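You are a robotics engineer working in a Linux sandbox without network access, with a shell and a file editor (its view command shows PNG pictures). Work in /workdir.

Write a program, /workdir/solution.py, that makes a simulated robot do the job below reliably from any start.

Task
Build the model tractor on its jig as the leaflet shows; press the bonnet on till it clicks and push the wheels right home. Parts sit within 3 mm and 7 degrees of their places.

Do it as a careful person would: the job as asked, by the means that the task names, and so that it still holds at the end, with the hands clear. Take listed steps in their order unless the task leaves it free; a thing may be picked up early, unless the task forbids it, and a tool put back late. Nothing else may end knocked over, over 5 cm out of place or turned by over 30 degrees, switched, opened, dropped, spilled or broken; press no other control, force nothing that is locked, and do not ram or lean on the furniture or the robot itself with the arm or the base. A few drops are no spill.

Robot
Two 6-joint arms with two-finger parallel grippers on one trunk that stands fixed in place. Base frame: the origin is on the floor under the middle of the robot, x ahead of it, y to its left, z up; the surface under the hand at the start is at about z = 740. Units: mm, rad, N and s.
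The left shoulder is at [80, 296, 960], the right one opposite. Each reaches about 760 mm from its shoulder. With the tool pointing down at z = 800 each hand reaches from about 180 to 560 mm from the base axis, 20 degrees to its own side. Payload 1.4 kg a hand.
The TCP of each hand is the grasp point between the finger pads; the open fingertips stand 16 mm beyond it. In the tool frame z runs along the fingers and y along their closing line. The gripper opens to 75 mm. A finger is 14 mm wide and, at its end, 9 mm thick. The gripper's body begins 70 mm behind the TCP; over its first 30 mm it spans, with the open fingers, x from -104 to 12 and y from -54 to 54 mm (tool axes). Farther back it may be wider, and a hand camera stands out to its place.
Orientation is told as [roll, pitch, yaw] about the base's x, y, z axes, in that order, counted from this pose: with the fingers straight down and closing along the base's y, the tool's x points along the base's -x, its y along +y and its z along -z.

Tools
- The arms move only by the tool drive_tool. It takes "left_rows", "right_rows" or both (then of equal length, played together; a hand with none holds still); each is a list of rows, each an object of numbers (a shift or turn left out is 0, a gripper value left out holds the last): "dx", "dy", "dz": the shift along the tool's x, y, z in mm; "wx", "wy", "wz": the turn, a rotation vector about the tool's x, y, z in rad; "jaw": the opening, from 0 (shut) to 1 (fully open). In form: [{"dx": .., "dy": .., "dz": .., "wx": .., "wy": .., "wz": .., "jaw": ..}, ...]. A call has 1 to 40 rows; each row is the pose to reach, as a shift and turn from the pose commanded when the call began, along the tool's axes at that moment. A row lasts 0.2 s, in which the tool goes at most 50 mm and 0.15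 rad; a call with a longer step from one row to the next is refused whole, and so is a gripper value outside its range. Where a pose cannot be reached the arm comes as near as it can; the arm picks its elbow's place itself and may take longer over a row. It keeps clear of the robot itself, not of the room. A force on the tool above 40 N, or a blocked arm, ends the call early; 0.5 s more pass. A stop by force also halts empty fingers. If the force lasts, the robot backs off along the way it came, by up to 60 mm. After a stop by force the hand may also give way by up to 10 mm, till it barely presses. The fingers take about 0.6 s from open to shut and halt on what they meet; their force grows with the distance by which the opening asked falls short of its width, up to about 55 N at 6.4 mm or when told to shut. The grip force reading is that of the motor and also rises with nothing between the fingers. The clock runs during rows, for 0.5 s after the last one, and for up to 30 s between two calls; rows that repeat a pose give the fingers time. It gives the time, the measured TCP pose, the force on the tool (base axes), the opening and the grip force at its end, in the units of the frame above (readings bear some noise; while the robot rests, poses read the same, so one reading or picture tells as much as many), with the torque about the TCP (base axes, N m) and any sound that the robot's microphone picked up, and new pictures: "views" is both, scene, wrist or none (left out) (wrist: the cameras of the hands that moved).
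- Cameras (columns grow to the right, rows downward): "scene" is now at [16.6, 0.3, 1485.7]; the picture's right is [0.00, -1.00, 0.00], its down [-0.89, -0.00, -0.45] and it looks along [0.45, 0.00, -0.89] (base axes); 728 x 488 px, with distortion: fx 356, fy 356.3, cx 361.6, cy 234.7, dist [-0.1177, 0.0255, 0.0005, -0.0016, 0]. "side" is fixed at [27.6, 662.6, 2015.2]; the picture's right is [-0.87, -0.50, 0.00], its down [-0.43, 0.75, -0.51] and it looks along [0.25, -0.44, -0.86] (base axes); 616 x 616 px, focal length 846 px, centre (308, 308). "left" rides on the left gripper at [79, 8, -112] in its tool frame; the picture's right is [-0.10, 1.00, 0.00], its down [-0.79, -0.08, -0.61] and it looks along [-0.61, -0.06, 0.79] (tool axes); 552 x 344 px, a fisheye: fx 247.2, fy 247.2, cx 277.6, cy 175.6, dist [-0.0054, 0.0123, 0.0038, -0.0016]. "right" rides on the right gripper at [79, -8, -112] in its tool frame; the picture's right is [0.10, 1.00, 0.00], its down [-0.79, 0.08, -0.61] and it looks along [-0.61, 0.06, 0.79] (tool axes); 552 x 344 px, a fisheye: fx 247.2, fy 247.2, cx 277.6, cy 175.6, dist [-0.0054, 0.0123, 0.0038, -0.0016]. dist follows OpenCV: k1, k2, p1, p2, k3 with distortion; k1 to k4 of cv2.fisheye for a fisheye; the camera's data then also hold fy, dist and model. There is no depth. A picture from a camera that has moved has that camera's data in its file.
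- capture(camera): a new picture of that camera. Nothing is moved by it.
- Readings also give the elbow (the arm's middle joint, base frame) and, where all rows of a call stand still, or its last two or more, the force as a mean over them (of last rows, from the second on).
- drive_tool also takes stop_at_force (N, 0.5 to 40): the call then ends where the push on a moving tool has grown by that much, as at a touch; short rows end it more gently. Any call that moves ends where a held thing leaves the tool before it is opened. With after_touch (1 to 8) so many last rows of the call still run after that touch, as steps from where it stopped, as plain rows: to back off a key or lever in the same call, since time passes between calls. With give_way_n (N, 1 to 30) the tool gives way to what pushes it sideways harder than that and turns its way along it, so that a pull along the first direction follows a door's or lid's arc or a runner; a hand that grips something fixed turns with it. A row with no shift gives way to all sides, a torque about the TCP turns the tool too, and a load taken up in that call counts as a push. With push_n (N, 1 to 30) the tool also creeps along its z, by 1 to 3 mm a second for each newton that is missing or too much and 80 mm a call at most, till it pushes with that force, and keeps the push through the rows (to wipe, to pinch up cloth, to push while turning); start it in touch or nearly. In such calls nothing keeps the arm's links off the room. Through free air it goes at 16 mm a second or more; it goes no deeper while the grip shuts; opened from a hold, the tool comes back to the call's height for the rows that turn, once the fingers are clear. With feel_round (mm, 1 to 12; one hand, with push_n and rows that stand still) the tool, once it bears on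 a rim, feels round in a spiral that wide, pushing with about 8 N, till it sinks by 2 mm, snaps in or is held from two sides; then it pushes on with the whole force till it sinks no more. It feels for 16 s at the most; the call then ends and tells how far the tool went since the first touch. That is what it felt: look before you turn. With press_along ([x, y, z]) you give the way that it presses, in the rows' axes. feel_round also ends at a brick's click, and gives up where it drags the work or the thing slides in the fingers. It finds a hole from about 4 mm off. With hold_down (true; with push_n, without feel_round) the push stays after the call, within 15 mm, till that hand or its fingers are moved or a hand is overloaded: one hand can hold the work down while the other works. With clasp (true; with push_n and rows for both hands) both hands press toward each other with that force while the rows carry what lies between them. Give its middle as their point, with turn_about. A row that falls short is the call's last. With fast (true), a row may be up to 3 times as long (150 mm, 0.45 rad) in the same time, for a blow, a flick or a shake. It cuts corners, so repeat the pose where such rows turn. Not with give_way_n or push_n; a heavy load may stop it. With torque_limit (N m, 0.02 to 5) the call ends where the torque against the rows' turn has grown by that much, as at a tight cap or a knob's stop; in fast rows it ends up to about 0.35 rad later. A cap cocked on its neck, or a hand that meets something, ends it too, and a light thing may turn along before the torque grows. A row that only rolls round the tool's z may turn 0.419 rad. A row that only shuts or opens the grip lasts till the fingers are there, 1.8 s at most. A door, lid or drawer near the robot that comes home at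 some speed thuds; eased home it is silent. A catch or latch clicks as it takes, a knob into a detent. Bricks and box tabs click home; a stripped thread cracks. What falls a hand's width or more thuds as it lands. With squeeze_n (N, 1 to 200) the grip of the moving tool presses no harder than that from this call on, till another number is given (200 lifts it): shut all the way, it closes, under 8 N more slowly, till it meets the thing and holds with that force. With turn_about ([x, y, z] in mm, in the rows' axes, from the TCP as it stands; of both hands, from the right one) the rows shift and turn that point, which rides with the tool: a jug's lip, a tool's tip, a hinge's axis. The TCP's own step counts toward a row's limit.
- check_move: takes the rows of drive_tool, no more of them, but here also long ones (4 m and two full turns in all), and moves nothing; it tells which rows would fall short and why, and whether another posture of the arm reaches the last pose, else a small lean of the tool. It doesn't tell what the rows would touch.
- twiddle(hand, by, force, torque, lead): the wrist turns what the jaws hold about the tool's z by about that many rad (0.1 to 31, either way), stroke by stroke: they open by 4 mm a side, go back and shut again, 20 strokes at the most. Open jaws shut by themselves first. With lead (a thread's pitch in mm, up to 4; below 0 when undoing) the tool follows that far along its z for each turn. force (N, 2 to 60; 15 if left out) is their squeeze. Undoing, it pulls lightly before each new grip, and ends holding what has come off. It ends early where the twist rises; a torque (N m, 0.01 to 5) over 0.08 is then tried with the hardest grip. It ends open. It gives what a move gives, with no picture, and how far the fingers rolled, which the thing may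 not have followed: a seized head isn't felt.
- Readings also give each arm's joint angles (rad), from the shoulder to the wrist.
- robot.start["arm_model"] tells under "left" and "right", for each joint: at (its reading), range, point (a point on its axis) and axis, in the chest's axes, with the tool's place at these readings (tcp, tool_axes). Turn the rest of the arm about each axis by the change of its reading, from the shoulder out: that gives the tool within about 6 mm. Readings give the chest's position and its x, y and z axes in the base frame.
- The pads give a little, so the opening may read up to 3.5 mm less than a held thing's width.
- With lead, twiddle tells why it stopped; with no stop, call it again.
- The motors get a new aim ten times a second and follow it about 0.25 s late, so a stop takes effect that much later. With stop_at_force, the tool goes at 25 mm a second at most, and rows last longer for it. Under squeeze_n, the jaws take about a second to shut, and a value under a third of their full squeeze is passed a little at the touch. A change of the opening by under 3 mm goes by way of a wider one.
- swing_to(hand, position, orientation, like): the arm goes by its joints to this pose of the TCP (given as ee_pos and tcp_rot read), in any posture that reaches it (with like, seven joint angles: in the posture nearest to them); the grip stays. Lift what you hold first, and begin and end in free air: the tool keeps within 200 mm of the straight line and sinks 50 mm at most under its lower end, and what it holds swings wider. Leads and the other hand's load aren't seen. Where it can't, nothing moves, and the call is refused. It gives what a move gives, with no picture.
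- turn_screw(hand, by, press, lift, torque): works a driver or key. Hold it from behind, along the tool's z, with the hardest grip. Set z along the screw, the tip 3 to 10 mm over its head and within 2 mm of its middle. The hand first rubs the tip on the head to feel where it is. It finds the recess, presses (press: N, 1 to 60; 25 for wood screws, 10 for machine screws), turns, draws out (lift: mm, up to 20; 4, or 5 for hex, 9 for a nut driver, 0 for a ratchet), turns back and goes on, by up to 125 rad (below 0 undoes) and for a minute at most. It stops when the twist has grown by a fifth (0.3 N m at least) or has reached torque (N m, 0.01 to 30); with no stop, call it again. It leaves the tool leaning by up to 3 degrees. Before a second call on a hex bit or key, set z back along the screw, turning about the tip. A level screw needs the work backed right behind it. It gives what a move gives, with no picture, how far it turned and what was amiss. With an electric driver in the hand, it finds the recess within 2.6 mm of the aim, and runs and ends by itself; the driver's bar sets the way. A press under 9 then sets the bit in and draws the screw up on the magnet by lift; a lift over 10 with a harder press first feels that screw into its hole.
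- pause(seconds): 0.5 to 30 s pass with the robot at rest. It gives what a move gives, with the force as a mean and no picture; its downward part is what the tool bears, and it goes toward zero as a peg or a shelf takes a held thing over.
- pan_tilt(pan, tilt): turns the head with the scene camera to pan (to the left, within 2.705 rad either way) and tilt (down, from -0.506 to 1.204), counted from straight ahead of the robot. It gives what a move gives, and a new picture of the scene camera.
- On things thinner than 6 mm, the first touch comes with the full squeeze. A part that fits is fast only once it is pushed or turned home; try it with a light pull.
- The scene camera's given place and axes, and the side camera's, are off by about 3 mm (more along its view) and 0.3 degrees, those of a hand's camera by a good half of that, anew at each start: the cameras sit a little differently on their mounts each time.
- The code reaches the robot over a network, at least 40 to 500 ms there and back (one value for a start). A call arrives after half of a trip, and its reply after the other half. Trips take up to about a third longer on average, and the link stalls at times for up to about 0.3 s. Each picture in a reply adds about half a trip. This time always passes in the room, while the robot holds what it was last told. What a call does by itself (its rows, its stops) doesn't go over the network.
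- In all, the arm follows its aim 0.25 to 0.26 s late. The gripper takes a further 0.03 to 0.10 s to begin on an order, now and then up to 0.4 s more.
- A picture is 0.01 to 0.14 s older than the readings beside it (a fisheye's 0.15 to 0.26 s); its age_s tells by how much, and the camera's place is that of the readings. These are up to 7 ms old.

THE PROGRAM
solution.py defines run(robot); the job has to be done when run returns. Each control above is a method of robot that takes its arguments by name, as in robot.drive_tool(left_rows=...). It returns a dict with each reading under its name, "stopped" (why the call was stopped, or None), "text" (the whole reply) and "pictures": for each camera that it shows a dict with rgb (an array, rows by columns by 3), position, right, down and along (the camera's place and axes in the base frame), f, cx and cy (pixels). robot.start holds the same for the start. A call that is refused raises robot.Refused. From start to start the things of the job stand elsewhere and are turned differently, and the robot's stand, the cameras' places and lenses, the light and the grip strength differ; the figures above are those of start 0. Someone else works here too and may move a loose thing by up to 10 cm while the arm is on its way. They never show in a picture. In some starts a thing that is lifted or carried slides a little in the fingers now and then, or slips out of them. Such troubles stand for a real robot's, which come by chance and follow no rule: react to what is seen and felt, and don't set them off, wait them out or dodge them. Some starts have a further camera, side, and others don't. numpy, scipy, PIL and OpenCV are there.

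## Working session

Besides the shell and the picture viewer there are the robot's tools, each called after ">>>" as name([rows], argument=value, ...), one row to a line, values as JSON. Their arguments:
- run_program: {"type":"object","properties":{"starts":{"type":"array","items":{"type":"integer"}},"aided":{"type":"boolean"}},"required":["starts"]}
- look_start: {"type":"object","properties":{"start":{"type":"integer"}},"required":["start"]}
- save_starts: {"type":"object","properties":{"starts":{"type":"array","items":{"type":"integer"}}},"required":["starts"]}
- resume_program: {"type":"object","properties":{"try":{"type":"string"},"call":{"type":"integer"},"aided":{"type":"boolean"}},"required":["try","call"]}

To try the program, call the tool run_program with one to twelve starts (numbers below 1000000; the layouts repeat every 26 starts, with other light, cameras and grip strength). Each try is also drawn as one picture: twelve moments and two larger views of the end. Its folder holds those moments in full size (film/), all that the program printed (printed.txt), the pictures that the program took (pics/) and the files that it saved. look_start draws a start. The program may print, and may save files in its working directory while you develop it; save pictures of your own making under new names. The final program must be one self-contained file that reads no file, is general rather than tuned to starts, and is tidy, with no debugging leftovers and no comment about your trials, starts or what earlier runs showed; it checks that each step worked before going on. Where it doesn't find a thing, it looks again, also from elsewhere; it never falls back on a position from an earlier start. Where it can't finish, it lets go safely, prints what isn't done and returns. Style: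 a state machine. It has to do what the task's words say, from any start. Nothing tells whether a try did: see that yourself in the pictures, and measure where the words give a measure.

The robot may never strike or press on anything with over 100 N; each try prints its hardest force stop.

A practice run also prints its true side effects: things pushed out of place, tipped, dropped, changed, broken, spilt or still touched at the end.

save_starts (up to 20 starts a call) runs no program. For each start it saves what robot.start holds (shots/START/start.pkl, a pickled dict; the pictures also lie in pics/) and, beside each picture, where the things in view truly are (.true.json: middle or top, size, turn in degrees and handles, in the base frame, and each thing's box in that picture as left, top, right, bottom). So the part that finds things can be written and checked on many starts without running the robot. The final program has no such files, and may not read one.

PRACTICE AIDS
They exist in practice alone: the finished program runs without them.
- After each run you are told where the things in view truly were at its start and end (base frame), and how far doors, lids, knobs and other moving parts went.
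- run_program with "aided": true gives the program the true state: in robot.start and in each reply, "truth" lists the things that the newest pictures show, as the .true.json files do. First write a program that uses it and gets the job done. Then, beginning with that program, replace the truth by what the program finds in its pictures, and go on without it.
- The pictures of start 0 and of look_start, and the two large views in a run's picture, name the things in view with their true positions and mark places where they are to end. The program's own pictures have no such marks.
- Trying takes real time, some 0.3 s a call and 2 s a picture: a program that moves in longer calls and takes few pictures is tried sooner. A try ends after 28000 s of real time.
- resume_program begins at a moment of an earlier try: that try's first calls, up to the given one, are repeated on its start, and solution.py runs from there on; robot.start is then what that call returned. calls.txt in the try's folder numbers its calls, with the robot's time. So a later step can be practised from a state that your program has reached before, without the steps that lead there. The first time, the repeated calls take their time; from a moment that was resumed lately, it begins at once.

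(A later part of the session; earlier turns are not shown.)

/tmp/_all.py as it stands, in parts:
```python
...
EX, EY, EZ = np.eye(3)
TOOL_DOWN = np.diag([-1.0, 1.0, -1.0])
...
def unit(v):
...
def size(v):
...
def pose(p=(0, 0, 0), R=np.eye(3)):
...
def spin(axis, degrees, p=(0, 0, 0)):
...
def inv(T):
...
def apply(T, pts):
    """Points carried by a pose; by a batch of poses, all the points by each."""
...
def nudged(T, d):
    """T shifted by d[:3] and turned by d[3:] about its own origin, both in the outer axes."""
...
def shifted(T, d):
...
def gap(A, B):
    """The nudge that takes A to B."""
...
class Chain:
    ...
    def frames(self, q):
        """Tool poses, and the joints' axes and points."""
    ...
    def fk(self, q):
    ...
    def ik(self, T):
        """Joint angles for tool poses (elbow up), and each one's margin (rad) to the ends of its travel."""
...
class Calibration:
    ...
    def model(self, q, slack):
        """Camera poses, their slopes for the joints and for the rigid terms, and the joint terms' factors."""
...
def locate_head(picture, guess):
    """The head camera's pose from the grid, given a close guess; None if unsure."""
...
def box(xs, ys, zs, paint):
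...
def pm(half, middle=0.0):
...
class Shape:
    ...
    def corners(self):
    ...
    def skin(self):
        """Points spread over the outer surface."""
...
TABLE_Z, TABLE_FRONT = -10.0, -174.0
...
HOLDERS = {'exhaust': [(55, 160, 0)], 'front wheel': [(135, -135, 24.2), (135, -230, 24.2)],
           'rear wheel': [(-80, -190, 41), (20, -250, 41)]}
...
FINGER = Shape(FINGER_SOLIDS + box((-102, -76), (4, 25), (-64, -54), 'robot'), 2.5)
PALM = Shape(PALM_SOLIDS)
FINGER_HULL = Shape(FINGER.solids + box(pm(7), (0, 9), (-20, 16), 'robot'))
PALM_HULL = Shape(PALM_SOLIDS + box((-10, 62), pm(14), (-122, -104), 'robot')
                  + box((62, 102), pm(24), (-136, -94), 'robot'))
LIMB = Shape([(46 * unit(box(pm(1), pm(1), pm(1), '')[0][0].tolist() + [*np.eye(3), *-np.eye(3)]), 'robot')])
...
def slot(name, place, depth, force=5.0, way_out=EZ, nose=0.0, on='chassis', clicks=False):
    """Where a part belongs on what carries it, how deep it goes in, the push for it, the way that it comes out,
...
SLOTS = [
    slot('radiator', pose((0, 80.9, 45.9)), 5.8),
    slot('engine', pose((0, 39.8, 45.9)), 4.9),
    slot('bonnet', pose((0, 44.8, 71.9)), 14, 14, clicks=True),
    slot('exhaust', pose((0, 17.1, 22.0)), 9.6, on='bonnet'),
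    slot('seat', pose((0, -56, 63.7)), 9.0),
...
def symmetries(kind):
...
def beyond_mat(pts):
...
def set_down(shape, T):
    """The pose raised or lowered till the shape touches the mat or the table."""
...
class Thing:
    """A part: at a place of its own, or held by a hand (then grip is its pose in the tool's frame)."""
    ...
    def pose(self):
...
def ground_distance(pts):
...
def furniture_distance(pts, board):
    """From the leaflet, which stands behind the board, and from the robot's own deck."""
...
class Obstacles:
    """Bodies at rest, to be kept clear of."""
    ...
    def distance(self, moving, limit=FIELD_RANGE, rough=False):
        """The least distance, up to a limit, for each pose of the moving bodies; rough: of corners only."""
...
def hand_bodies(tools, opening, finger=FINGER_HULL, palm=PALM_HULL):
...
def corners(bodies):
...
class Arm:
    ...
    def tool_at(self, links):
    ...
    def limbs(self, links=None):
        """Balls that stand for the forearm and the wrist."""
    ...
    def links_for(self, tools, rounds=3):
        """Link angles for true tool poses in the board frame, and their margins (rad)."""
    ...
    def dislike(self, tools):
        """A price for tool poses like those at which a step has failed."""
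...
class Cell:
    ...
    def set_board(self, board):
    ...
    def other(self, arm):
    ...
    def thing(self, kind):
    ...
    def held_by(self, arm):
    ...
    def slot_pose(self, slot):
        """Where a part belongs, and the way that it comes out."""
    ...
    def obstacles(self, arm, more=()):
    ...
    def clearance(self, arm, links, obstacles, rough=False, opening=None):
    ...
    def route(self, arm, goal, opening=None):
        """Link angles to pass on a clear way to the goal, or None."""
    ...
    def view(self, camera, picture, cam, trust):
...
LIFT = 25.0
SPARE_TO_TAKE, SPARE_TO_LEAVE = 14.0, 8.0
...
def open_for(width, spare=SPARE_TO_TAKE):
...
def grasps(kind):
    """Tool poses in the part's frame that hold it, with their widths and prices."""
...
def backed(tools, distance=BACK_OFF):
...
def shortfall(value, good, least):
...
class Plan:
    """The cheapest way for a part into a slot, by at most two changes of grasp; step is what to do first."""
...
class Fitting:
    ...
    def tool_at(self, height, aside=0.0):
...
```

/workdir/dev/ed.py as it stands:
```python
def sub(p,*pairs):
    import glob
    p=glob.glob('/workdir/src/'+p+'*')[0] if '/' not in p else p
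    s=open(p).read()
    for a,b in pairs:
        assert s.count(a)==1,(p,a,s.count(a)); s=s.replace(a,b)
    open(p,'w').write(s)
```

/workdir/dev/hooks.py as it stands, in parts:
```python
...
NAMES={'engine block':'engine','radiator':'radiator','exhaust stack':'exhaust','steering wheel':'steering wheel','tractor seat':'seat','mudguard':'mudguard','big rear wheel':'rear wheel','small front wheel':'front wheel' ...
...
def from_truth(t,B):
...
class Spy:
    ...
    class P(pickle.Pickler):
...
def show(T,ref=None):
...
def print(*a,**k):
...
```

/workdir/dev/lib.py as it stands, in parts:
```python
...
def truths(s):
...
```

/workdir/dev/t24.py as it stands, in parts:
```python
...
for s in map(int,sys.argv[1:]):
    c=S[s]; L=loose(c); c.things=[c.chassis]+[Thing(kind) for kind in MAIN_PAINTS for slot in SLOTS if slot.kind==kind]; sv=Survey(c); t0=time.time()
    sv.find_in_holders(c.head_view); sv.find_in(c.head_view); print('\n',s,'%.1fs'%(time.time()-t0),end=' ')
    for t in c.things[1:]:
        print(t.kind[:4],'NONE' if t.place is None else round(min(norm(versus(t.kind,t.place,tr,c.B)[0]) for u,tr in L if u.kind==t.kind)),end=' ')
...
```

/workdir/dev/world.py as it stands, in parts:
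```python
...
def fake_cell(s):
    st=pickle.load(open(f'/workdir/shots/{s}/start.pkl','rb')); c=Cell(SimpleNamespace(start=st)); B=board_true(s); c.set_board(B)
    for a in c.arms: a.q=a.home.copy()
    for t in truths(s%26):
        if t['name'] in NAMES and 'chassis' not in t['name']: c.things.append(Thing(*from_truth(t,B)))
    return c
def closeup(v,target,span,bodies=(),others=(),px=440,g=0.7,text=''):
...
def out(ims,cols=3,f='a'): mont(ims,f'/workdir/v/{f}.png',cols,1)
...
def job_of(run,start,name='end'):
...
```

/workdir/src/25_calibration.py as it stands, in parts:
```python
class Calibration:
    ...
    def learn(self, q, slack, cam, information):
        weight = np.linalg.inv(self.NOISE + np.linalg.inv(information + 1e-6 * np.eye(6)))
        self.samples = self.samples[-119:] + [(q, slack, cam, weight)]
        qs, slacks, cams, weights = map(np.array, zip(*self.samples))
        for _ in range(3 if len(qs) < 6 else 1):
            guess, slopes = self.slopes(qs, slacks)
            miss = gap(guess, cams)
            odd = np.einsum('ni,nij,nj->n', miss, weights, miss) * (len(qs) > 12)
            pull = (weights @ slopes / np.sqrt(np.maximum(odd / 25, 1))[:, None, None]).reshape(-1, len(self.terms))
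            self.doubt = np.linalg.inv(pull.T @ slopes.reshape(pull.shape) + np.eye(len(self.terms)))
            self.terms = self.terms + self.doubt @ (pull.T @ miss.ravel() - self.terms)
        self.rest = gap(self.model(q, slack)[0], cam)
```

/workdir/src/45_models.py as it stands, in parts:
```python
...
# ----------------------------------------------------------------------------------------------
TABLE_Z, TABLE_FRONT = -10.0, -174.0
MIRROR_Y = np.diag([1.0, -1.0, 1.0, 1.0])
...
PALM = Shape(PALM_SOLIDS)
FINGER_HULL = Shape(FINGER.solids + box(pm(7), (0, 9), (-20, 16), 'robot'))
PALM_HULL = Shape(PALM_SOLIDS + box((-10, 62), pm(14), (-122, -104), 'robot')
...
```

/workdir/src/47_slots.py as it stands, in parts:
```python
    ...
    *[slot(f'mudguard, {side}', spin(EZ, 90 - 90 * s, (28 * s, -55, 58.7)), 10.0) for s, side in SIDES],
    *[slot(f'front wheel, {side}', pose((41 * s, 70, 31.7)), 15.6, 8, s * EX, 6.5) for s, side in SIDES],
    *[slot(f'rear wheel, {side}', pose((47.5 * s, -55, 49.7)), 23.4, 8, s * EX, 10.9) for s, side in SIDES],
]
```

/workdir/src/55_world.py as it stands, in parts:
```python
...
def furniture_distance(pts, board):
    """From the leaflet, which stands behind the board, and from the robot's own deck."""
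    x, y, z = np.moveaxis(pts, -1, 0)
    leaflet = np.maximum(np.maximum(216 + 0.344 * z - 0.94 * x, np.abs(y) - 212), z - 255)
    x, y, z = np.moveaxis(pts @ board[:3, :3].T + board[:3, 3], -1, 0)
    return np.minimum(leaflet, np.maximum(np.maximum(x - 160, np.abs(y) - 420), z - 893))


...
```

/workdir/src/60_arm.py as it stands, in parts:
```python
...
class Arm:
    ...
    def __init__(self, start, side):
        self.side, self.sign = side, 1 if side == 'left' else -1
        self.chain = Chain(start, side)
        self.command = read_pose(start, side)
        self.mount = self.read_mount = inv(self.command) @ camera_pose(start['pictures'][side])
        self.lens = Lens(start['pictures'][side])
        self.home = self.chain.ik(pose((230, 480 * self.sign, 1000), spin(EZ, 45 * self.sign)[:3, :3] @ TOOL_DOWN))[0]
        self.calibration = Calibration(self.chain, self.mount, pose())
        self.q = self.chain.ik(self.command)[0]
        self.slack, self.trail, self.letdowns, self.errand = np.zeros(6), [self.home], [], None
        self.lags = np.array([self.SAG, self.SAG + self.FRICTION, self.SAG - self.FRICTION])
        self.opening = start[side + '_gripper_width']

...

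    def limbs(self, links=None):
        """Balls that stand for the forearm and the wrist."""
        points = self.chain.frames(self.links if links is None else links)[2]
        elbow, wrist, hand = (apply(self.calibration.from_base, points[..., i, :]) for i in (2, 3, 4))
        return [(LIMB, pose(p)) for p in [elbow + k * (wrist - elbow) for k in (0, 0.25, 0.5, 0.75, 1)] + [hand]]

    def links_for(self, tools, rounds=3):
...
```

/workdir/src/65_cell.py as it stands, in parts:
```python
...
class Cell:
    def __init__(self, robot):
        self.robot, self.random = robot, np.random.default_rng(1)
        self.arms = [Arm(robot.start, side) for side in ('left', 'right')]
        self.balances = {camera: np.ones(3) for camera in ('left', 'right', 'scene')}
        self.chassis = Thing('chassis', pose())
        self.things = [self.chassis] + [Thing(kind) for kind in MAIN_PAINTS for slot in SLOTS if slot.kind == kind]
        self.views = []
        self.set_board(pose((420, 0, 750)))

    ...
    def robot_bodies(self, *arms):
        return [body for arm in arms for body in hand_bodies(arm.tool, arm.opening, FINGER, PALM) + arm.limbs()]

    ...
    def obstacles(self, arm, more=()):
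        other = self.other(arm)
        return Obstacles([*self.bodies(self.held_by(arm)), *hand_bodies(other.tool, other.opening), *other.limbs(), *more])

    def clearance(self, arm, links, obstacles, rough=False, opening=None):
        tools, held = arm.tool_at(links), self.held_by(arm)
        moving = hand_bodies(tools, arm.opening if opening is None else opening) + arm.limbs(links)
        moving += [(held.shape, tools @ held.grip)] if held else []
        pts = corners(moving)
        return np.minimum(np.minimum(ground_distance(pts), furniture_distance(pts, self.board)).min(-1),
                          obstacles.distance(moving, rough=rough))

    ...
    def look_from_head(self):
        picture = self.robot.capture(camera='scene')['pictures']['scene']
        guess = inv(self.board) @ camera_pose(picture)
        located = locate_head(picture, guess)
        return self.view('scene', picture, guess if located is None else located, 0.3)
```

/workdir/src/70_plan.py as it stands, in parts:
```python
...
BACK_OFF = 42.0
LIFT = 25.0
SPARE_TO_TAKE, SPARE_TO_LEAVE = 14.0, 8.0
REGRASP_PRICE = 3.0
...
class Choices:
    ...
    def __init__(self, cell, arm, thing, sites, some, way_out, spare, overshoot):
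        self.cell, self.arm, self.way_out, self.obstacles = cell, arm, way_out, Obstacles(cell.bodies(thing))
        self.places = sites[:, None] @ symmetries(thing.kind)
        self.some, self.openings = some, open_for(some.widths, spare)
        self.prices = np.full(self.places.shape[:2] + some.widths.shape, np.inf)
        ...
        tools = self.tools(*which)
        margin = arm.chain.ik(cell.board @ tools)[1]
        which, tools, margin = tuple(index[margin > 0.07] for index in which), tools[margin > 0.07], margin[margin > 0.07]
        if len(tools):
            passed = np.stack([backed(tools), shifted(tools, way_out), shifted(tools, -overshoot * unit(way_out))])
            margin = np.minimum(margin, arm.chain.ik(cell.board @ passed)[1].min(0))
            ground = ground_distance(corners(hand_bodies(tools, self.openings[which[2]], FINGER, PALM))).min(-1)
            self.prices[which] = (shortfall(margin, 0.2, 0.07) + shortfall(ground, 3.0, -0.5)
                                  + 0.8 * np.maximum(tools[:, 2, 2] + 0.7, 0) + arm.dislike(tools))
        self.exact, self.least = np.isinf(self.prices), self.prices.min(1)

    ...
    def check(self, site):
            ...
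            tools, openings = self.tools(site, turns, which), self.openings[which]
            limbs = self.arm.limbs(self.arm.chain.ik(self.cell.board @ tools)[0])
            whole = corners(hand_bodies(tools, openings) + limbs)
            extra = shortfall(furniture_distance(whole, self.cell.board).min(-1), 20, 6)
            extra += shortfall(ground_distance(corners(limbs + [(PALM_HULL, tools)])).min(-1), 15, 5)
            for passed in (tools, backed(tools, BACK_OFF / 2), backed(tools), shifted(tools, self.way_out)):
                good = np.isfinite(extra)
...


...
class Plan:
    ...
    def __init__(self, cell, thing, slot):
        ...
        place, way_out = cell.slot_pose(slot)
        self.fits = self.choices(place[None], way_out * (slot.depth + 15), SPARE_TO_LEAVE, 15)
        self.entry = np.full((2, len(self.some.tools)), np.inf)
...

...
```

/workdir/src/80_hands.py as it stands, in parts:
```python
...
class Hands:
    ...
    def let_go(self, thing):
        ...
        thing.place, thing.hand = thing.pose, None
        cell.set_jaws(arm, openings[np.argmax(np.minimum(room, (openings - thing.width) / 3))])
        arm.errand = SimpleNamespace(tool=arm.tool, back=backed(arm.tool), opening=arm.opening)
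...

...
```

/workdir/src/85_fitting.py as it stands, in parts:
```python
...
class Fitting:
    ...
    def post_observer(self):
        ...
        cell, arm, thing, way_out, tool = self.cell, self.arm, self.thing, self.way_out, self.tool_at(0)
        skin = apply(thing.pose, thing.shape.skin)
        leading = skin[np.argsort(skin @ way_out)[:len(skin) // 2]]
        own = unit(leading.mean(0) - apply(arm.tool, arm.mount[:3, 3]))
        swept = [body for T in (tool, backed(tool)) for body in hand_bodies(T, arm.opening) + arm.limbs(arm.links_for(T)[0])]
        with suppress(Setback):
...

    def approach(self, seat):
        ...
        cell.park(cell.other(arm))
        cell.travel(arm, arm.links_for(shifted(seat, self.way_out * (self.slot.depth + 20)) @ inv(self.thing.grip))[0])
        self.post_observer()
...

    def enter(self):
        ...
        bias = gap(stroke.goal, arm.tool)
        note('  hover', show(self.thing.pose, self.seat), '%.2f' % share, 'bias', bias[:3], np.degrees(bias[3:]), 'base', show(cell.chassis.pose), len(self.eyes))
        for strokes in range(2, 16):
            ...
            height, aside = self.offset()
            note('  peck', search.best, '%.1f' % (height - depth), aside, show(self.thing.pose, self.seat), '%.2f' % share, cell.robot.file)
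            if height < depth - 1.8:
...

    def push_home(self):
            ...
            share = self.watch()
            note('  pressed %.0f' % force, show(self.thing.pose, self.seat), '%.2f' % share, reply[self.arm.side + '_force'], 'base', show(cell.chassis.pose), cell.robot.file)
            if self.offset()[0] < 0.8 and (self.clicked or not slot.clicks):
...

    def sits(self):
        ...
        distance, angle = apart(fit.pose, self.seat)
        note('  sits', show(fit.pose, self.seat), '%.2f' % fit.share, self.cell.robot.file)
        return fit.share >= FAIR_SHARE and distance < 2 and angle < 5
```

View /workdir/v/b.png

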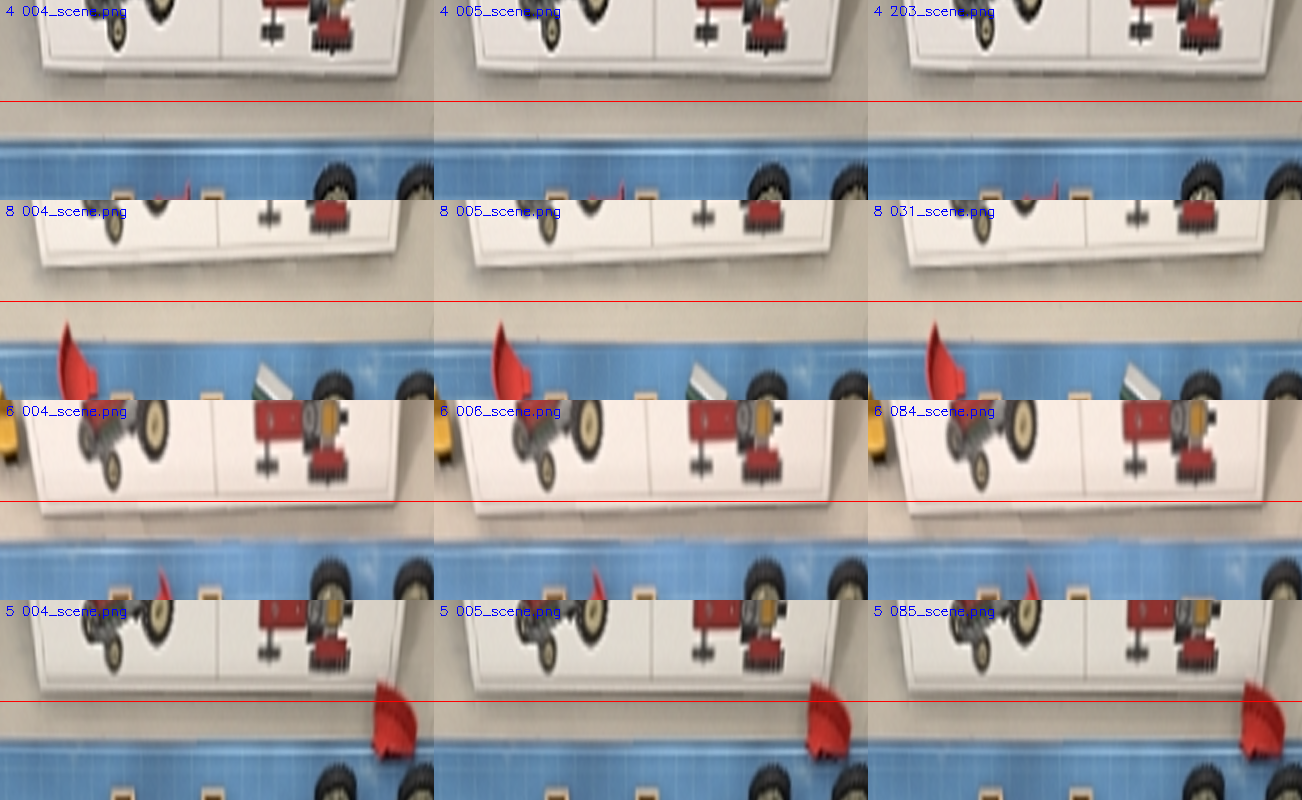

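```bash
cd /workdir
python3 - <<'EOF'
exec(open('dev/ed.py').read())
sub('45_',("FINGER_HULL = Shape(FINGER.solids + box(pm(7), (0, 9), (-20, 16), 'robot'))","FINGER_HULL = Shape([(np.vstack([FINGER.corners, box(pm(7), (0, 9), (-20, 16), '')[0][0]]), 'robot')])"),
("TABLE_Z, TABLE_FRONT = -10.0, -174.0","TABLE_Z, TABLE_FRONT, SIDE_WALL = -10.0, -174.0, -660.0"))
sub('55_',('''"""From the leaflet, which stands behind the board, and from the robot's own deck."""''','''"""From the leaflet, which stands behind the board, from the wall, and from the robot's own deck."""'''),
("    leaflet = np.maximum(np.maximum(216 + 0.344 * z - 0.94 * x, np.abs(y) - 212), z - 255)\n","    room = np.minimum(np.maximum(np.maximum(206 + 0.344 * z - 0.94 * x, np.abs(y) - 215), z - 255), y - SIDE_WALL)\n"),
("np.minimum(leaflet, ","np.minimum(room, "))
sub('60_',("""        self.home = self.chain.ik(pose((230, 480 * self.sign, 1000), spin(EZ, 45 * self.sign)[:3, :3] @ TOOL_DOWN))[0]
""","""        self.home = self.chain.ik(spin(EZ, 16 * self.sign, (300, 370 * self.sign, 1110)) @ spin(EY, -30) @ pose(R=TOOL_DOWN))[0]
"""),
("""    def limbs(self, links=None):
        \"\"\"Balls that stand for the forearm and the wrist.\"\"\"
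        points = self.chain.frames(self.links if links is None else links)[2]
        elbow, wrist, hand = (apply(self.calibration.from_base, points[..., i, :]) for i in (2, 3, 4))
        return [(LIMB, pose(p)) for p in [elbow + k * (wrist - elbow) for k in (0, 0.25, 0.5, 0.75, 1)] + [hand]]
""","""    def limbs(self, links, tools):
        \"\"\"Balls that stand for the forearm and the wrist behind true tool poses.\"\"\"
        read, axes, points = self.chain.frames(links)
        elbow, wrist, motor = points[..., 2, :], points[..., 3, :], points[..., 4, :] + 22 * axes[..., 4, :]
        return [(LIMB, tools @ inv(read) @ pose(p)) for p in [*np.linspace(elbow, wrist, 5), motor]]

    def bodies(self, links=None, opening=None, finger=FINGER_HULL, palm=PALM_HULL):
        links = self.links if links is None else links
        tools = self.tool_at(links)
        return self.limbs(links, tools) + hand_bodies(tools, self.opening if opening is None else opening, finger, palm)
"""))
sub('65_',("return [body for arm in arms for body in hand_bodies(arm.tool, arm.opening, FINGER, PALM) + arm.limbs()]","return [body for arm in arms for body in arm.bodies(finger=FINGER, palm=PALM)]"),
("""        other = self.other(arm)
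        return Obstacles([*self.bodies(self.held_by(arm)), *hand_bodies(other.tool, other.opening), *other.limbs(), *more])
""","""        return Obstacles([*self.bodies(self.held_by(arm)), *self.other(arm).bodies(), *more])
"""),
("""        tools, held = arm.tool_at(links), self.held_by(arm)
        moving = hand_bodies(tools, arm.opening if opening is None else opening) + arm.limbs(links)
        moving += [(held.shape, tools @ held.grip)] if held else []
""","""        moving, held = arm.bodies(links, opening), self.held_by(arm)
        moving += [(held.shape, moving[-1][1] @ held.grip)] if held else []
"""))
sub('85_',("swept = [body for T in (tool, backed(tool)) for body in hand_bodies(T, arm.opening) + arm.limbs(arm.links_for(T)[0])]","swept = [body for T in (tool, backed(tool)) for body in arm.bodies(arm.links_for(T)[0])]"))
sub('70_',("""        margin = arm.chain.ik(cell.board @ tools)[1]
        which, tools, margin = tuple(index[margin > 0.07] for index in which), tools[margin > 0.07], margin[margin > 0.07]
        if len(tools):
            passed = np.stack([backed(tools), shifted(tools, way_out), shifted(tools, -overshoot * unit(way_out))])
            margin = np.minimum(margin, arm.chain.ik(cell.board @ passed)[1].min(0))
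            ground = ground_distance(corners(hand_bodies(tools, self.openings[which[2]], FINGER, PALM))).min(-1)
            self.prices[which] = (shortfall(margin, 0.2, 0.07) + shortfall(ground, 3.0, -0.5)
                                  + 0.8 * np.maximum(tools[:, 2, 2] + 0.7, 0) + arm.dislike(tools))
""","""        near = arm.chain.ik(cell.board @ tools)[1] > 0
        which, tools = tuple(index[near] for index in which), tools[near]
        if len(tools):
            ground = ground_distance(corners(hand_bodies(tools, self.openings[which[2]], FINGER, PALM))).min(-1)
            self.prices[which] = shortfall(ground, 3.0, -0.5) + 0.8 * np.maximum(tools[:, 2, 2] + 0.7, 0) + arm.dislike(tools)
"""),
("self.cell, self.arm, self.way_out, self.obstacles = cell, arm, way_out, Obstacles(cell.bodies(thing))","self.cell, self.arm, self.obstacles = cell, arm, Obstacles(cell.bodies(thing))\n        self.way_out, self.way_on = way_out, -overshoot * unit(way_out)"),
("""            limbs = self.arm.limbs(self.arm.chain.ik(self.cell.board @ tools)[0])
            whole = corners(hand_bodies(tools, openings) + limbs)
            extra = shortfall(furniture_distance(whole, self.cell.board).min(-1), 20, 6)
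            extra += shortfall(ground_distance(corners(limbs + [(PALM_HULL, tools)])).min(-1), 15, 5)
""","""            ends = np.stack([tools, backed(tools), shifted(tools, self.way_out), shifted(tools, self.way_on)])
            links, margin = self.arm.links_for(ends, 1)
            bulk = corners(self.arm.limbs(links[:3], ends[:3]) + [(PALM_HULL, ends[:3])])
            whole = np.concatenate([bulk, corners(hand_bodies(ends[:3], openings)[:2])], -2)
            extra = shortfall(margin.min(0), 0.2, 0.06) + shortfall(ground_distance(bulk).min((0, 2)), 15, 5)
            extra += shortfall(furniture_distance(whole, self.cell.board).min((0, 2)), 15, 2)
"""),
("way_out * (slot.depth + 15), SPARE_TO_LEAVE, 15)","way_out * (slot.depth + HOVER), SPARE_TO_LEAVE, 8)"),
("LIFT = 25.0\n","LIFT, HOVER = 25.0, 21.0\n"))
sub('85_',("(self.slot.depth + 20)","(self.slot.depth + HOVER)"))
EOF
cat > dev/r6.py <<'EOF'
exec(open('/workdir/dev/world.py').read())
c=job_of('022',8).cell
a0=Arm(pickle.load(open('shots/8/start.pkl','rb')),'right'); print('home',a0.home, a0.chain.ik(a0.chain.fk(a0.home))[1])
a0.calibration.from_base=pose(); P=corners(a0.bodies(a0.home)); print(P.min(0),P.max(0))
e=np.array([16,0,1485.]); Q=e+(P-e)*(735/(1485-P[:,2:])); print('shadow',np.sort(Q[:,1])[-3:],Q[np.argsort(Q[:,1])[-3:],0])
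job=job_of('022',8,'0035_insert'); c=job.cell; th=job.part; arm=th.hand; sl=job.todo[0]
goal=arm.links_for(shifted(job.step.place,c.slot_pose(sl)[1]*(sl.depth+20))@inv(th.grip))[0]
ob=c.obstacles(arm); print(c.clearance(arm,np.array([arm.links,goal]),ob),arm.links,goal)
for q in (arm.links,goal):
    mv=arm.bodies(q[None])+[(th.shape,arm.tool_at(q[None])@th.grip)]
    print([round(float(ob.distance([m])[0]),1) for m in mv],[round(float(ground_distance(corners([m])).min()),1) for m in mv])
print(c.route(arm,goal))
EOF
python3 dev/r6.py
```

```text
home [-0.3 -0.3  1.6  1.3  1.6 -0. ] 0.20716365424194083
[ -34.7 -447.  1092.6] [ 376.2 -239.9 1386.1]
shadow [-627.8 -626.5 -610.3] [607.9 570.9 575.5]
[16.8 -9.9] [0.4 0.8 1.4 0.7 1.9 0.3] [1.1 0.9 1.3 0.8 1.8 1. ]
[22.0, 22.0, 22.0, 22.0, 22.0, 22.0, 19.5, 22.0, 22.0, 16.8] [342.5, 317.1, 291.7, 266.3, 240.9, 172.8, 24.1, 38.9, 92.1, 22.6]
[22.0, 22.0, 22.0, 22.0, 22.0, 22.0, 22.0, 18.3, 22.0, 19.5] [325.3, 302.5, 279.7, 256.9, 234.1, 164.0, 18.2, 18.2, 90.9, 8.8]
None
```

```bash
cd /workdir; cat > dev/r7.py <<'EOF'
exec(open('/workdir/dev/world.py').read())
ims=[]
for name in ('0058_push_home','0061_release','0066_choose'):
    job=job_of('022',3,name); c=job.cell; th=job.part
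    for v in c.views[-2:]:
        ims.append(closeup(v,(40,-55,50),130,[c.chassis.body,th.body],[c.chassis.body,th.body],px=460))
out(ims[::2]+ims[1::2],3)
EOF
python3 dev/r7.py
```

```text
(no output)
```

View /workdir/v/a.png

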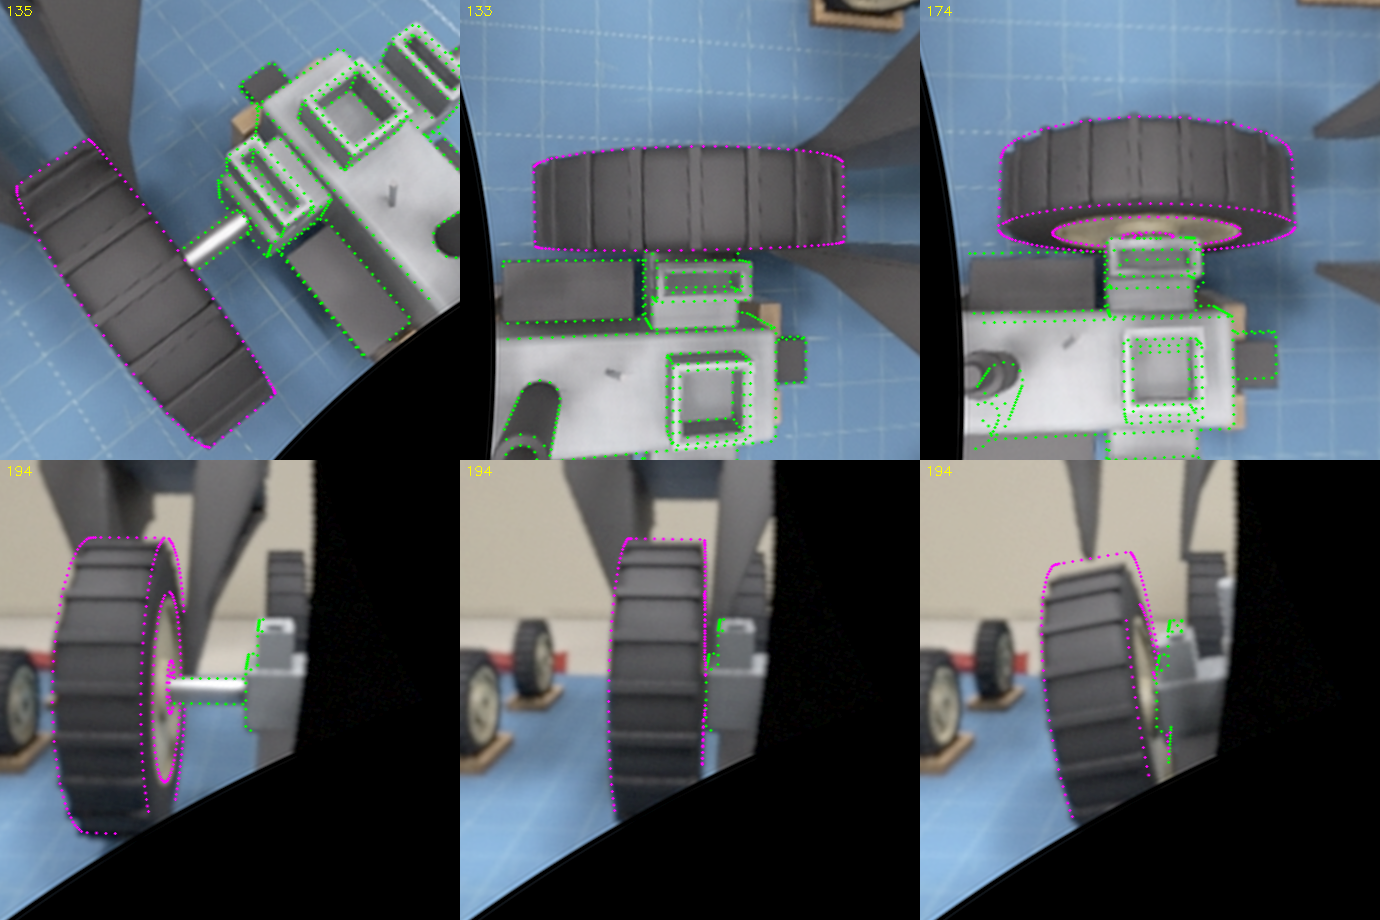

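```bash
cd /workdir; python3 - <<'EOF'
exec(open('dev/ed.py').read())
sub('25_',("""        self.samples = self.samples[-119:] + [(q, slack, cam, weight)]
        qs, slacks, cams, weights = map(np.array, zip(*self.samples))
""","""        self.refit(self.samples[-119:] + [(q, slack, cam, weight)])

    def refit(self, samples):
        self.samples = samples
        qs, slacks, cams, weights = map(np.array, zip(*samples))
"""),("self.rest = gap(self.model(q, slack)[0], cam)","self.rest = gap(self.model(qs[-1], slacks[-1])[0], cams[-1])"))
sub('65_',("""        located = locate_head(picture, guess)
        return self.view('scene', picture, guess if located is None else located, 0.3)
""","""        located = locate_head(picture, guess)
        if located is not None:
            self.follow_board(located)
        return self.view('scene', picture, guess if located is None else located, 0.3)

    def follow_board(self, head):
        \"\"\"Notices from the head's pose in the board frame whether the board has slid, and allows for it.\"\"\"
        if self.head is None:
            self.head = head
        slide = gap(pose(), head @ inv(self.head)) * (1, 1, 0, 0, 0, 1)
        note('  board', slide[:2], '%.2f' % np.degrees(slide[5]))
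        if size(slide[:2]) + 150 * abs(slide[5]) > 1.5:
            self.head, slide = head, nudged(pose(), slide)
            self.set_board(self.board @ inv(slide))
            for arm, samples in zip(self.arms, self.sound_samples):
                if samples:
                    arm.calibration.refit([(q, slack, slide @ cam, weight) for q, slack, cam, weight in samples])
        self.sound_samples = [arm.calibration.samples for arm in self.arms]
"""),("        self.views = []\n","        self.views, self.head, self.sound_samples = [], None, []\n"))
sub('47_',("pose((41 * s, 70, 31.7)), 15.6, 8,","pose((40.2 * s, 70, 32)), 16.4, 3,"),("pose((47.5 * s, -55, 49.7)), 23.4, 8,","pose((47 * s, -55, 50)), 24.2, 3,"))
sub('85_',("""        skin = apply(thing.pose, thing.shape.skin)
        leading = skin[np.argsort(skin @ way_out)[:len(skin) // 2]]
""","""        skin = apply(shifted(self.seat, way_out * (self.slot.depth + 3)), thing.shape.skin)
        leading = skin[np.argsort(skin @ way_out)[:len(skin) // 2]]
"""),
("show(self.thing.pose, self.seat), '%.2f' % share, 'bias'","off(self.thing.pose, self.seat), '%.2f' % share, 'bias'"),
("aside, show(self.thing.pose, self.seat)","aside, off(self.thing.pose, self.seat)"),
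("force, show(self.thing.pose, self.seat)","force, off(self.thing.pose, self.seat)"),
("note('  sits', show(fit.pose, self.seat)","note('  sits', off(fit.pose, self.seat)"))
EOF
cat >> dev/hooks.py <<'EOF'
def off(T,ref):
    d=gap(ref,T); return '[%.1f %.1f %.1f|%.1f %.1f %.1f]'%(*d[:3],*np.degrees(d[3:]))
EOF
python3 - <<'EOF'
p='/workdir/dev/world.py'; s=open(p).read()
s=s.replace("    for t in truths(s%26):\n        if t['name'] in NAMES and 'chassis' not in t['name']: c.things.append(Thing(*from_truth(t,B)))","    c.things=[c.chassis]\n    for t in truths(s%26):\n        if t['name'] in NAMES and 'chassis' not in t['name']: c.things.append(Thing(*from_truth(t,B)))")
open(p,'w').write(s)
EOF
cat > dev/r8.py <<'EOF'
exec(open('/workdir/dev/world.py').read())
# stock from the start's head picture is unreliable; use truth + rests
note=lambda *a:L.append(' '.join(a).replace('left','L').replace('right','R').replace('take/','t').replace('insert/','i').replace('hand_over/','H').replace('put_down/','P').replace('  plan ',''))
for s in map(int,sys.argv[1:]):
    c=fake_cell(s); res=[]; t0=time.time()
    for t in c.things[1:]:
        if t.kind not in HOLDERS: t.place=set_down(t.shape,t.place) if beyond_mat(t.middle)>30 or beyond_mat(t.middle)<-30 else t.place
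    for sl in SLOTS:
        ts=[t for t in c.things if t.kind==sl.kind and not t.slot]; L=[]
        if not ts: res.append(sl.kind[:3]+':-'); continue
        ps=[]
        for t in ts:
            L=[]; p=Plan(c,t,sl); ps.append((p.price,L[-1] if L else 'NONE',t))
        pr,txt,t=min(ps,key=lambda x:x[0]); t.slot=sl; t.place=c.slot_pose(sl)[0]
        if pr>2.9 or any(np.isinf(x[0]) for x in ps): res.append(sl.kind[:3]+':'+txt.replace(' ','')+('(other NONE)' if len(ps)>1 and any(np.isinf(x[0]) for x in ps) else ''))
    print(s,c.board[:2,3].astype(int),'%.0fs'%(time.time()-t0),*res,flush=True)
EOF
export OMP_NUM_THREADS=1 OPENBLAS_NUM_THREADS=1; (timeout 560 python3 dev/r8.py $(seq 0 12) > /tmp/a.txt 2>&1 & timeout 560 python3 dev/r8.py $(seq 13 25) > /tmp/b.txt 2>&1; wait); cat /tmp/a.txt /tmp/b.txt
```

```text
0 [420  50] 21s mud:4.7tLHLiR mud:4.3tLPLiL fro:3.5tRHRiL rea:NONE
1 [470   0] 15s mud:5.5tLHLiR mud:7.4tRHRHLiR fro:3.9tRHRiL fro:4.0tRHRiL
2 [420   0] 28s sea:3.8tLPLiR mud:4.5tRHRiL(other NONE) mud:NONE fro:3.2tRHRiL fro:3.5tRHRiL
3 [370 -50] 17s mud:4.7tRHRiL mud:7.4tLHLHRiL fro:NONE
4 [420   0] 28s mud:NONE(other NONE) mud:NONE fro:3.2tRHRiL fro:3.5tRHRiL
5 [420   0] 26s sea:4.4tLPLiR mud:6.2tLHLiR(other NONE) mud:NONE fro:3.2tRHRiL
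6 [470 100] 20s sea:NONE mud:4.8tRHRiL mud:4.5tLPLiL fro:3.9tRHRiL fro:4.5tRHRiL rea:NONE(other NONE) rea:NONE
7 [ 420 -100] 32s sea:3.8tLPLiR mud:4.2tLHLiR mud:8.2tRHRHLiR fro:3.2tRHRiL fro:3.5tRHRiL
8 [370  50] 15s mud:4.4tLHLiR mud:7.4tRHRHLiR rea:0.9tRiR(other NONE) rea:NONE
9 [420  50] 23s mud:4.3tLHLiR mud:4.2tLHLiR fro:3.5tRHRiL rea:NONE
10 [470 -50] 20s eng:3.6tLHLiR mud:9.5tRHRHLiR(other NONE) mud:NONE fro:3.9tRHRiL fro:5.1tRHRiL
11 [370 100] 15s mud:4.3tLHLiR(other NONE) mud:NONE rea:NONE(other NONE)
12 [420   0] 38s rad:4.8tLPLiL sea:5.4tLPLiL mud:7.4tLHLHRiL(other NONE) mud:NONE fro:3.2tRHRiL fro:3.5tRHRiL
13 [470   0] 14s bon:3.8tLPLiL sea:3.8tLPLiR mud:4.4tLHLiR mud:4.1tLPLiL fro:3.7tRHRiL fro:4.0tRHRiL
14 [420   0] 28s mud:4.2tLHLiR mud:4.5tLPLiL fro:3.2tRHRiL fro:3.5tRHRiL
15 [470  50] 15s mud:NONE(other NONE) mud:NONE fro:3.9tRHRiL fro:4.2tRHRiL rea:NONE
16 [470   0] 25s eng:7.2tLPLHLiR sea:3.8tLPLiR mud:4.5tRHRiL(other NONE) mud:NONE fro:3.9tRHRiL fro:4.0tRHRiL
17 [470 100] 14s mud:4.8tRHRiL(other NONE) mud:NONE fro:3.9tRHRiL fro:4.5tRHRiL rea:NONE(other NONE) rea:NONE
18 [520  50] 9s mud:NONE(other NONE) mud:4.1tLPLiL fro:NONE(other NONE) fro:NONE rea:NONE(other NONE)
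19 [420 -50] 31s mud:7.3tRHRHLiR mud:4.3tLPLiL fro:3.2tRHRiL fro:3.5tRHRiL
20 [370 100] 14s eng:NONE mud:5.7tLHLiR mud:7.6tRHRHLiR rea:NONE(other NONE)
21 [370   0] 15s mud:6.8tLHLHRiL(other NONE) mud:NONE
22 [420  50] 27s mud:4.3tLHLiR(other NONE) mud:NONE fro:3.5tRHRiL rea:NONE
23 [ 420 -100] 28s eng:3.8tLPLiL mud:7.8tRHRHLiR(other NONE) mud:NONE fro:3.2tRHRiL
24 [470 -50] 18s sea:5.0tLHLiR mud:5.3tLHLiR(other NONE) mud:NONE fro:3.9tRHRiL fro:4.9tRHRiL
25 [520  50] 11s sea:4.3tLPLiR mud:NONE(other NONE) mud:4.2tLPLiL fro:NONE(other NONE) fro:NONE rea:NONE(other NONE)
```

```bash
cd /workdir; cat >> dev/world.py <<'EOF'
def why(c,arm,th,site,some,way_out,spare,over=8):
    tools=((site@symmetries(th.kind))[:,None]@some.tools).reshape(-1,4,4); op=np.tile(open_for(some.widths,spare),len(symmetries(th.kind))); w=np.tile(some.widths,len(symmetries(th.kind)))
    k=tools[:,2,2]<0.2; tools,op,w=tools[k],op[k],w[k]
    k=arm.chain.ik(c.board@tools)[1]>-0.05; tools,op,w=tools[k],op[k],w[k]
    if not len(tools): return 'unreachable'
    ends=np.stack([tools,backed(tools),shifted(tools,way_out),shifted(tools,-over*unit(way_out))]); links,m=arm.links_for(ends,1)
    bulk=corners(arm.limbs(links[:3],ends[:3])+[(PALM_HULL,ends[:3])]); whole=np.concatenate([bulk,corners(hand_bodies(ends[:3],op)[:2])],-2); ob=Obstacles(c.bodies(th))
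    x,y,z=np.moveaxis(whole,-1,0)
    D=dict(reach=(m.min(0)-0.06)*100,tip=ground_distance(corners(hand_bodies(tools,op,FINGER,PALM))).min(-1)+0.5,bulk=ground_distance(bulk).min((0,2))-5,furn=furniture_distance(whole,c.board).min((0,2))-2,
      obst=np.min([ob.distance(hand_bodies(p,op),12.0) for p in (tools,backed(tools,20),backed(tools),shifted(tools,way_out))],0)-0.5)
    A=np.array(list(D.values())); ok=(A>=0).all(0); i=np.minimum(A,0).sum(0).argmax() if not ok.any() else A.min(0).argmax()
    return f'{ok.sum()}/{len(tools)} best w{w[i]:.0f} z{np.round(tools[i,:3,2],1)} '+' '.join(f'{k}:{v[i]:.0f}' for k,v in D.items() if v[i]<0)
EOF
cat > dev/r9.py <<'EOF'
exec(open('/workdir/dev/world.py').read())
note=lambda *a:None
for s in map(int,sys.argv[2:]):
    c=fake_cell(s)
    for t in c.things[1:]:
        if t.kind not in HOLDERS: t.place=set_down(t.shape,t.place) if beyond_mat(t.middle)>30 or beyond_mat(t.middle)<-30 else t.place
    for sl in SLOTS:
        ts=[t for t in c.things if t.kind==sl.kind and not t.slot]
        if not ts: continue
        if sl.kind[:3] in sys.argv[1]:
            some=grasps(sl.kind); place,wo=c.slot_pose(sl)
            f=[why(c,a,ts[0],place,some,wo*(sl.depth+HOVER),SPARE_TO_LEAVE) for a in c.arms]
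            if all(x[:2] in('0/','un') for x in f): print(s,c.board[:2,3],'FIT',sl.name,*f,sep=' | ')
            for t in ts if 'left' not in sl.name else []:
                f=[why(c,a,t,t.place,some,EZ*LIFT,SPARE_TO_TAKE) for a in c.arms]
                if all(x[:2] in('0/','un') for x in f): print(s,c.board[:2,3],'PICK',t.kind,np.round(t.middle),*f,sep=' | ')
        ts[0].slot=sl; ts[0].place=c.slot_pose(sl)[0]
EOF
export OMP_NUM_THREADS=1 OPENBLAS_NUM_THREADS=1; (timeout 560 python3 dev/r9.py mud,rea,fro,sea,eng $(seq 0 12) > /tmp/a.txt 2>&1 & timeout 560 python3 dev/r9.py mud,rea,fro,sea,eng $(seq 13 25) > /tmp/b.txt 2>&1; wait); cat /tmp/a.txt /tmp/b.txt | sed 's/\. / /g; s/  */ /g'
```

```text
0 | [420 50.] | FIT | rear wheel, left | 0/578 best w20 z[ 0 -0.6 -0.8] obst:-3 | 0/630 best w20 z[ 0 0.9 -0.4] obst:-4
2 | [420 0.] | PICK | mudguard | [ 46 116 9.] | 0/55 best w64 z[ 0 -0 -1.] obst:-3 | 0/114 best w64 z[-0 0.6 -0.8] obst:-7
3 | [370 -50.] | FIT | front wheel, left | 0/1842 best w12 z[ 0 -0 -1.] obst:-3 | 0/1808 best w46 z[ 0.2 -0.5 -0.9] reach:-1
4 | [420 0.] | PICK | mudguard | [132 60 9.] | 0/93 best w64 z[ 0.2 0.3 -0.9] reach:-2 tip:-0 obst:-10 | 0/163 best w64 z[ 0.3 0.4 -0.9] obst:-13
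4 | [420 0.] | PICK | mudguard | [ 70 -180 9.] | 0/148 best w64 z[ 0.6 -0.3 -0.8] obst:-10 | 0/33 best w64 z[-0 0 -1.] obst:-4
5 | [420 0.] | PICK | mudguard | [ 195 -201 10.] | 0/16 best w4 z[ 0.9 -0.5 0 ] reach:-1 tip:-44 bulk:-49 obst:-11 | 0/96 best w64 z[ 0.3 -0.4 -0.9] furn:-18 obst:-1
6 | [470 100.] | PICK | seat | [261 247 8.] | 0/12 best w27 z[ 0.8 0.1 -0.6] bulk:-3 furn:-14 | unreachable
6 | [470 100.] | FIT | rear wheel, right | 0/810 best w20 z[ 0 -0.6 -0.8] obst:-3 | 0/516 best w20 z[-0 0.5 -0.9] reach:-2 obst:-0
6 | [470 100.] | FIT | rear wheel, left | 0/872 best w20 z[ 0 -0.6 -0.8] obst:-3 | 0/440 best w20 z[ 0 0.9 -0.4] obst:-4
8 | [370 50.] | FIT | rear wheel, right | 0/630 best w20 z[ 0 -0.6 -0.8] obst:-3 | 0/684 best w20 z[ 0 0.5 -0.9] obst:-0
8 | [370 50.] | FIT | rear wheel, left | 0/504 best w20 z[ 0 0.2 -1 ] obst:-1 | 0/540 best w20 z[ 0 -0.2 -1 ] obst:-3
9 | [420 50.] | FIT | rear wheel, left | 0/578 best w20 z[ 0 -0.6 -0.8] obst:-3 | 0/630 best w20 z[ 0 0.9 -0.4] obst:-4
10 | [470 -50.] | PICK | mudguard | [98 -4 9.] | 0/155 best w64 z[ 0.6 -0.1 -0.8] obst:-7 | 0/99 best w64 z[ 0.5 -0.1 -0.9] obst:-3
11 | [370 100.] | PICK | mudguard | [-140 3 6.] | 0/83 best w64 z[-0.3 0.1 -0.9] furn:-4 obst:-4 | 0/59 best w64 z[-0.3 0.1 -0.9] furn:-4 obst:-4
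11 | [370 100.] | FIT | rear wheel, right | 0/874 best w20 z[ 0 -0.6 -0.8] obst:-3 | 0/428 best w20 z[ 0 0.6 -0.8] obst:-6
12 | [420 0.] | PICK | mudguard | [ 77 -135 9.] | 0/149 best w64 z[ 0.1 -0.6 -0.8] obst:-7 | 0/65 best w64 z[ 0.1 -0.5 -0.9] obst:-3
15 | [470 50.] | PICK | mudguard | [123 52 9.] | 0/98 best w64 z[ 0.5 -0 -0.9] tip:-1 obst:-8 | 0/97 best w64 z[ 0.9 -0 -0.5] bulk:-32 obst:-19
15 | [470 50.] | PICK | mudguard | [ 56 -141 9.] | 0/133 best w64 z[ 0.4 -0.5 -0.8] obst:-16 | 0/81 best w64 z[-0.1 0.1 -1 ] obst:-1
15 | [470 50.] | FIT | rear wheel, left | 0/638 best w20 z[ 0 -0.6 -0.8] obst:-3 | 0/692 best w20 z[-0 0.6 -0.8] reach:-1
16 | [470 0.] | PICK | mudguard | [ 30 -149 9.] | 0/132 best w64 z[-0.2 -0.9 -0.3] bulk:-56 obst:-9 | 0/55 best w64 z[ 0.1 0.3 -0.9] obst:-9
17 | [470 100.] | PICK | mudguard | [161 39 9.] | 0/113 best w18 z[ 0.4 -0.9 -0 ] tip:-37 bulk:-43 furn:-1 obst:-11 | 0/55 best w18 z[0.4 0.9 0 ] tip:-37 bulk:-43 obst:-14
17 | [470 100.] | FIT | rear wheel, right | 0/810 best w20 z[ 0 -0.6 -0.8] obst:-3 | 0/516 best w20 z[-0 0.5 -0.9] reach:-2 obst:-0
17 | [470 100.] | FIT | rear wheel, left | 0/872 best w20 z[ 0 -0.6 -0.8] obst:-3 | 0/440 best w20 z[ 0 0.9 -0.4] obst:-4
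18 | [520 50.] | FIT | mudguard, right | 0/64 best w18 z[ 0 -0.8 -0.6] obst:-3 | 0/69 best w64 z[ 0.5 0 -0.9] obst:-0
18 | [520 50.] | PICK | front wheel | [ 135 -230 24.] | 0/28 best w46 z[ 0.9 -0.4 -0.3] reach:-9 tip:-9 bulk:-20 obst:-11 | 0/1008 best w46 z[ 0.6 -0.4 -0.7] obst:-7
18 | [520 50.] | FIT | rear wheel, right | 0/498 best w20 z[ 0 -1 -0.3] obst:-5 | 0/522 best w20 z[ 0 1 -0.3] obst:-7
20 | [370 100.] | PICK | engine | [-161 -83 1.] | 0/116 best w48 z[-0.5 -0.1 -0.9] obst:-13 | 0/87 best w48 z[-0.5 -0.1 -0.9] obst:-13
20 | [370 100.] | FIT | rear wheel, right | 0/874 best w20 z[ 0 -0.6 -0.8] obst:-3 | 0/428 best w20 z[ 0 0.6 -0.8] obst:-6
21 | [370 0.] | PICK | mudguard | [120 25 9.] | 0/76 best w64 z[ 0.1 0.1 -1 ] obst:-4 | 0/80 best w64 z[ 0.2 0.3 -0.9] obst:-7
22 | [420 50.] | PICK | mudguard | [175 19 9.] | 0/115 best w64 z[ 0.5 0.2 -0.9] obst:-5 | 0/150 best w64 z[ 0.6 0.3 -0.8] tip:-0 obst:-18
22 | [420 50.] | FIT | rear wheel, left | 0/578 best w20 z[ 0 -0.6 -0.8] obst:-3 | 0/630 best w20 z[ 0 0.9 -0.4] obst:-4
23 | [ 420 -100.] | PICK | mudguard | [199 122 2.] | 0/122 best w18 z[ 0.1 -1 0 ] tip:-44 bulk:-50 | 0/153 best w64 z[ 0.5 0.4 -0.8] tip:-4 furn:-9
24 | [470 -50.] | PICK | mudguard | [ 96 -32 9.] | 0/152 best w64 z[ 0.5 -0.4 -0.8] obst:-10 | 0/101 best w64 z[ 0.4 -0.3 -0.9] obst:-8
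25 | [520 50.] | FIT | mudguard, right | 0/64 best w18 z[ 0 -0.8 -0.6] obst:-3 | 0/69 best w64 z[ 0.5 0 -0.9] obst:-0
25 | [520 50.] | PICK | front wheel | [ 135 -230 24.] | 0/28 best w46 z[ 0.9 -0.4 -0.3] reach:-9 tip:-9 bulk:-20 obst:-11 | 0/1008 best w46 z[ 0.6 -0.4 -0.7] obst:-7
25 | [520 50.] | FIT | rear wheel, right | 0/500 best w20 z[ 0 -1 -0.3] obst:-5 | 0/522 best w20 z[ 0 1 -0.3] obst:-7
```

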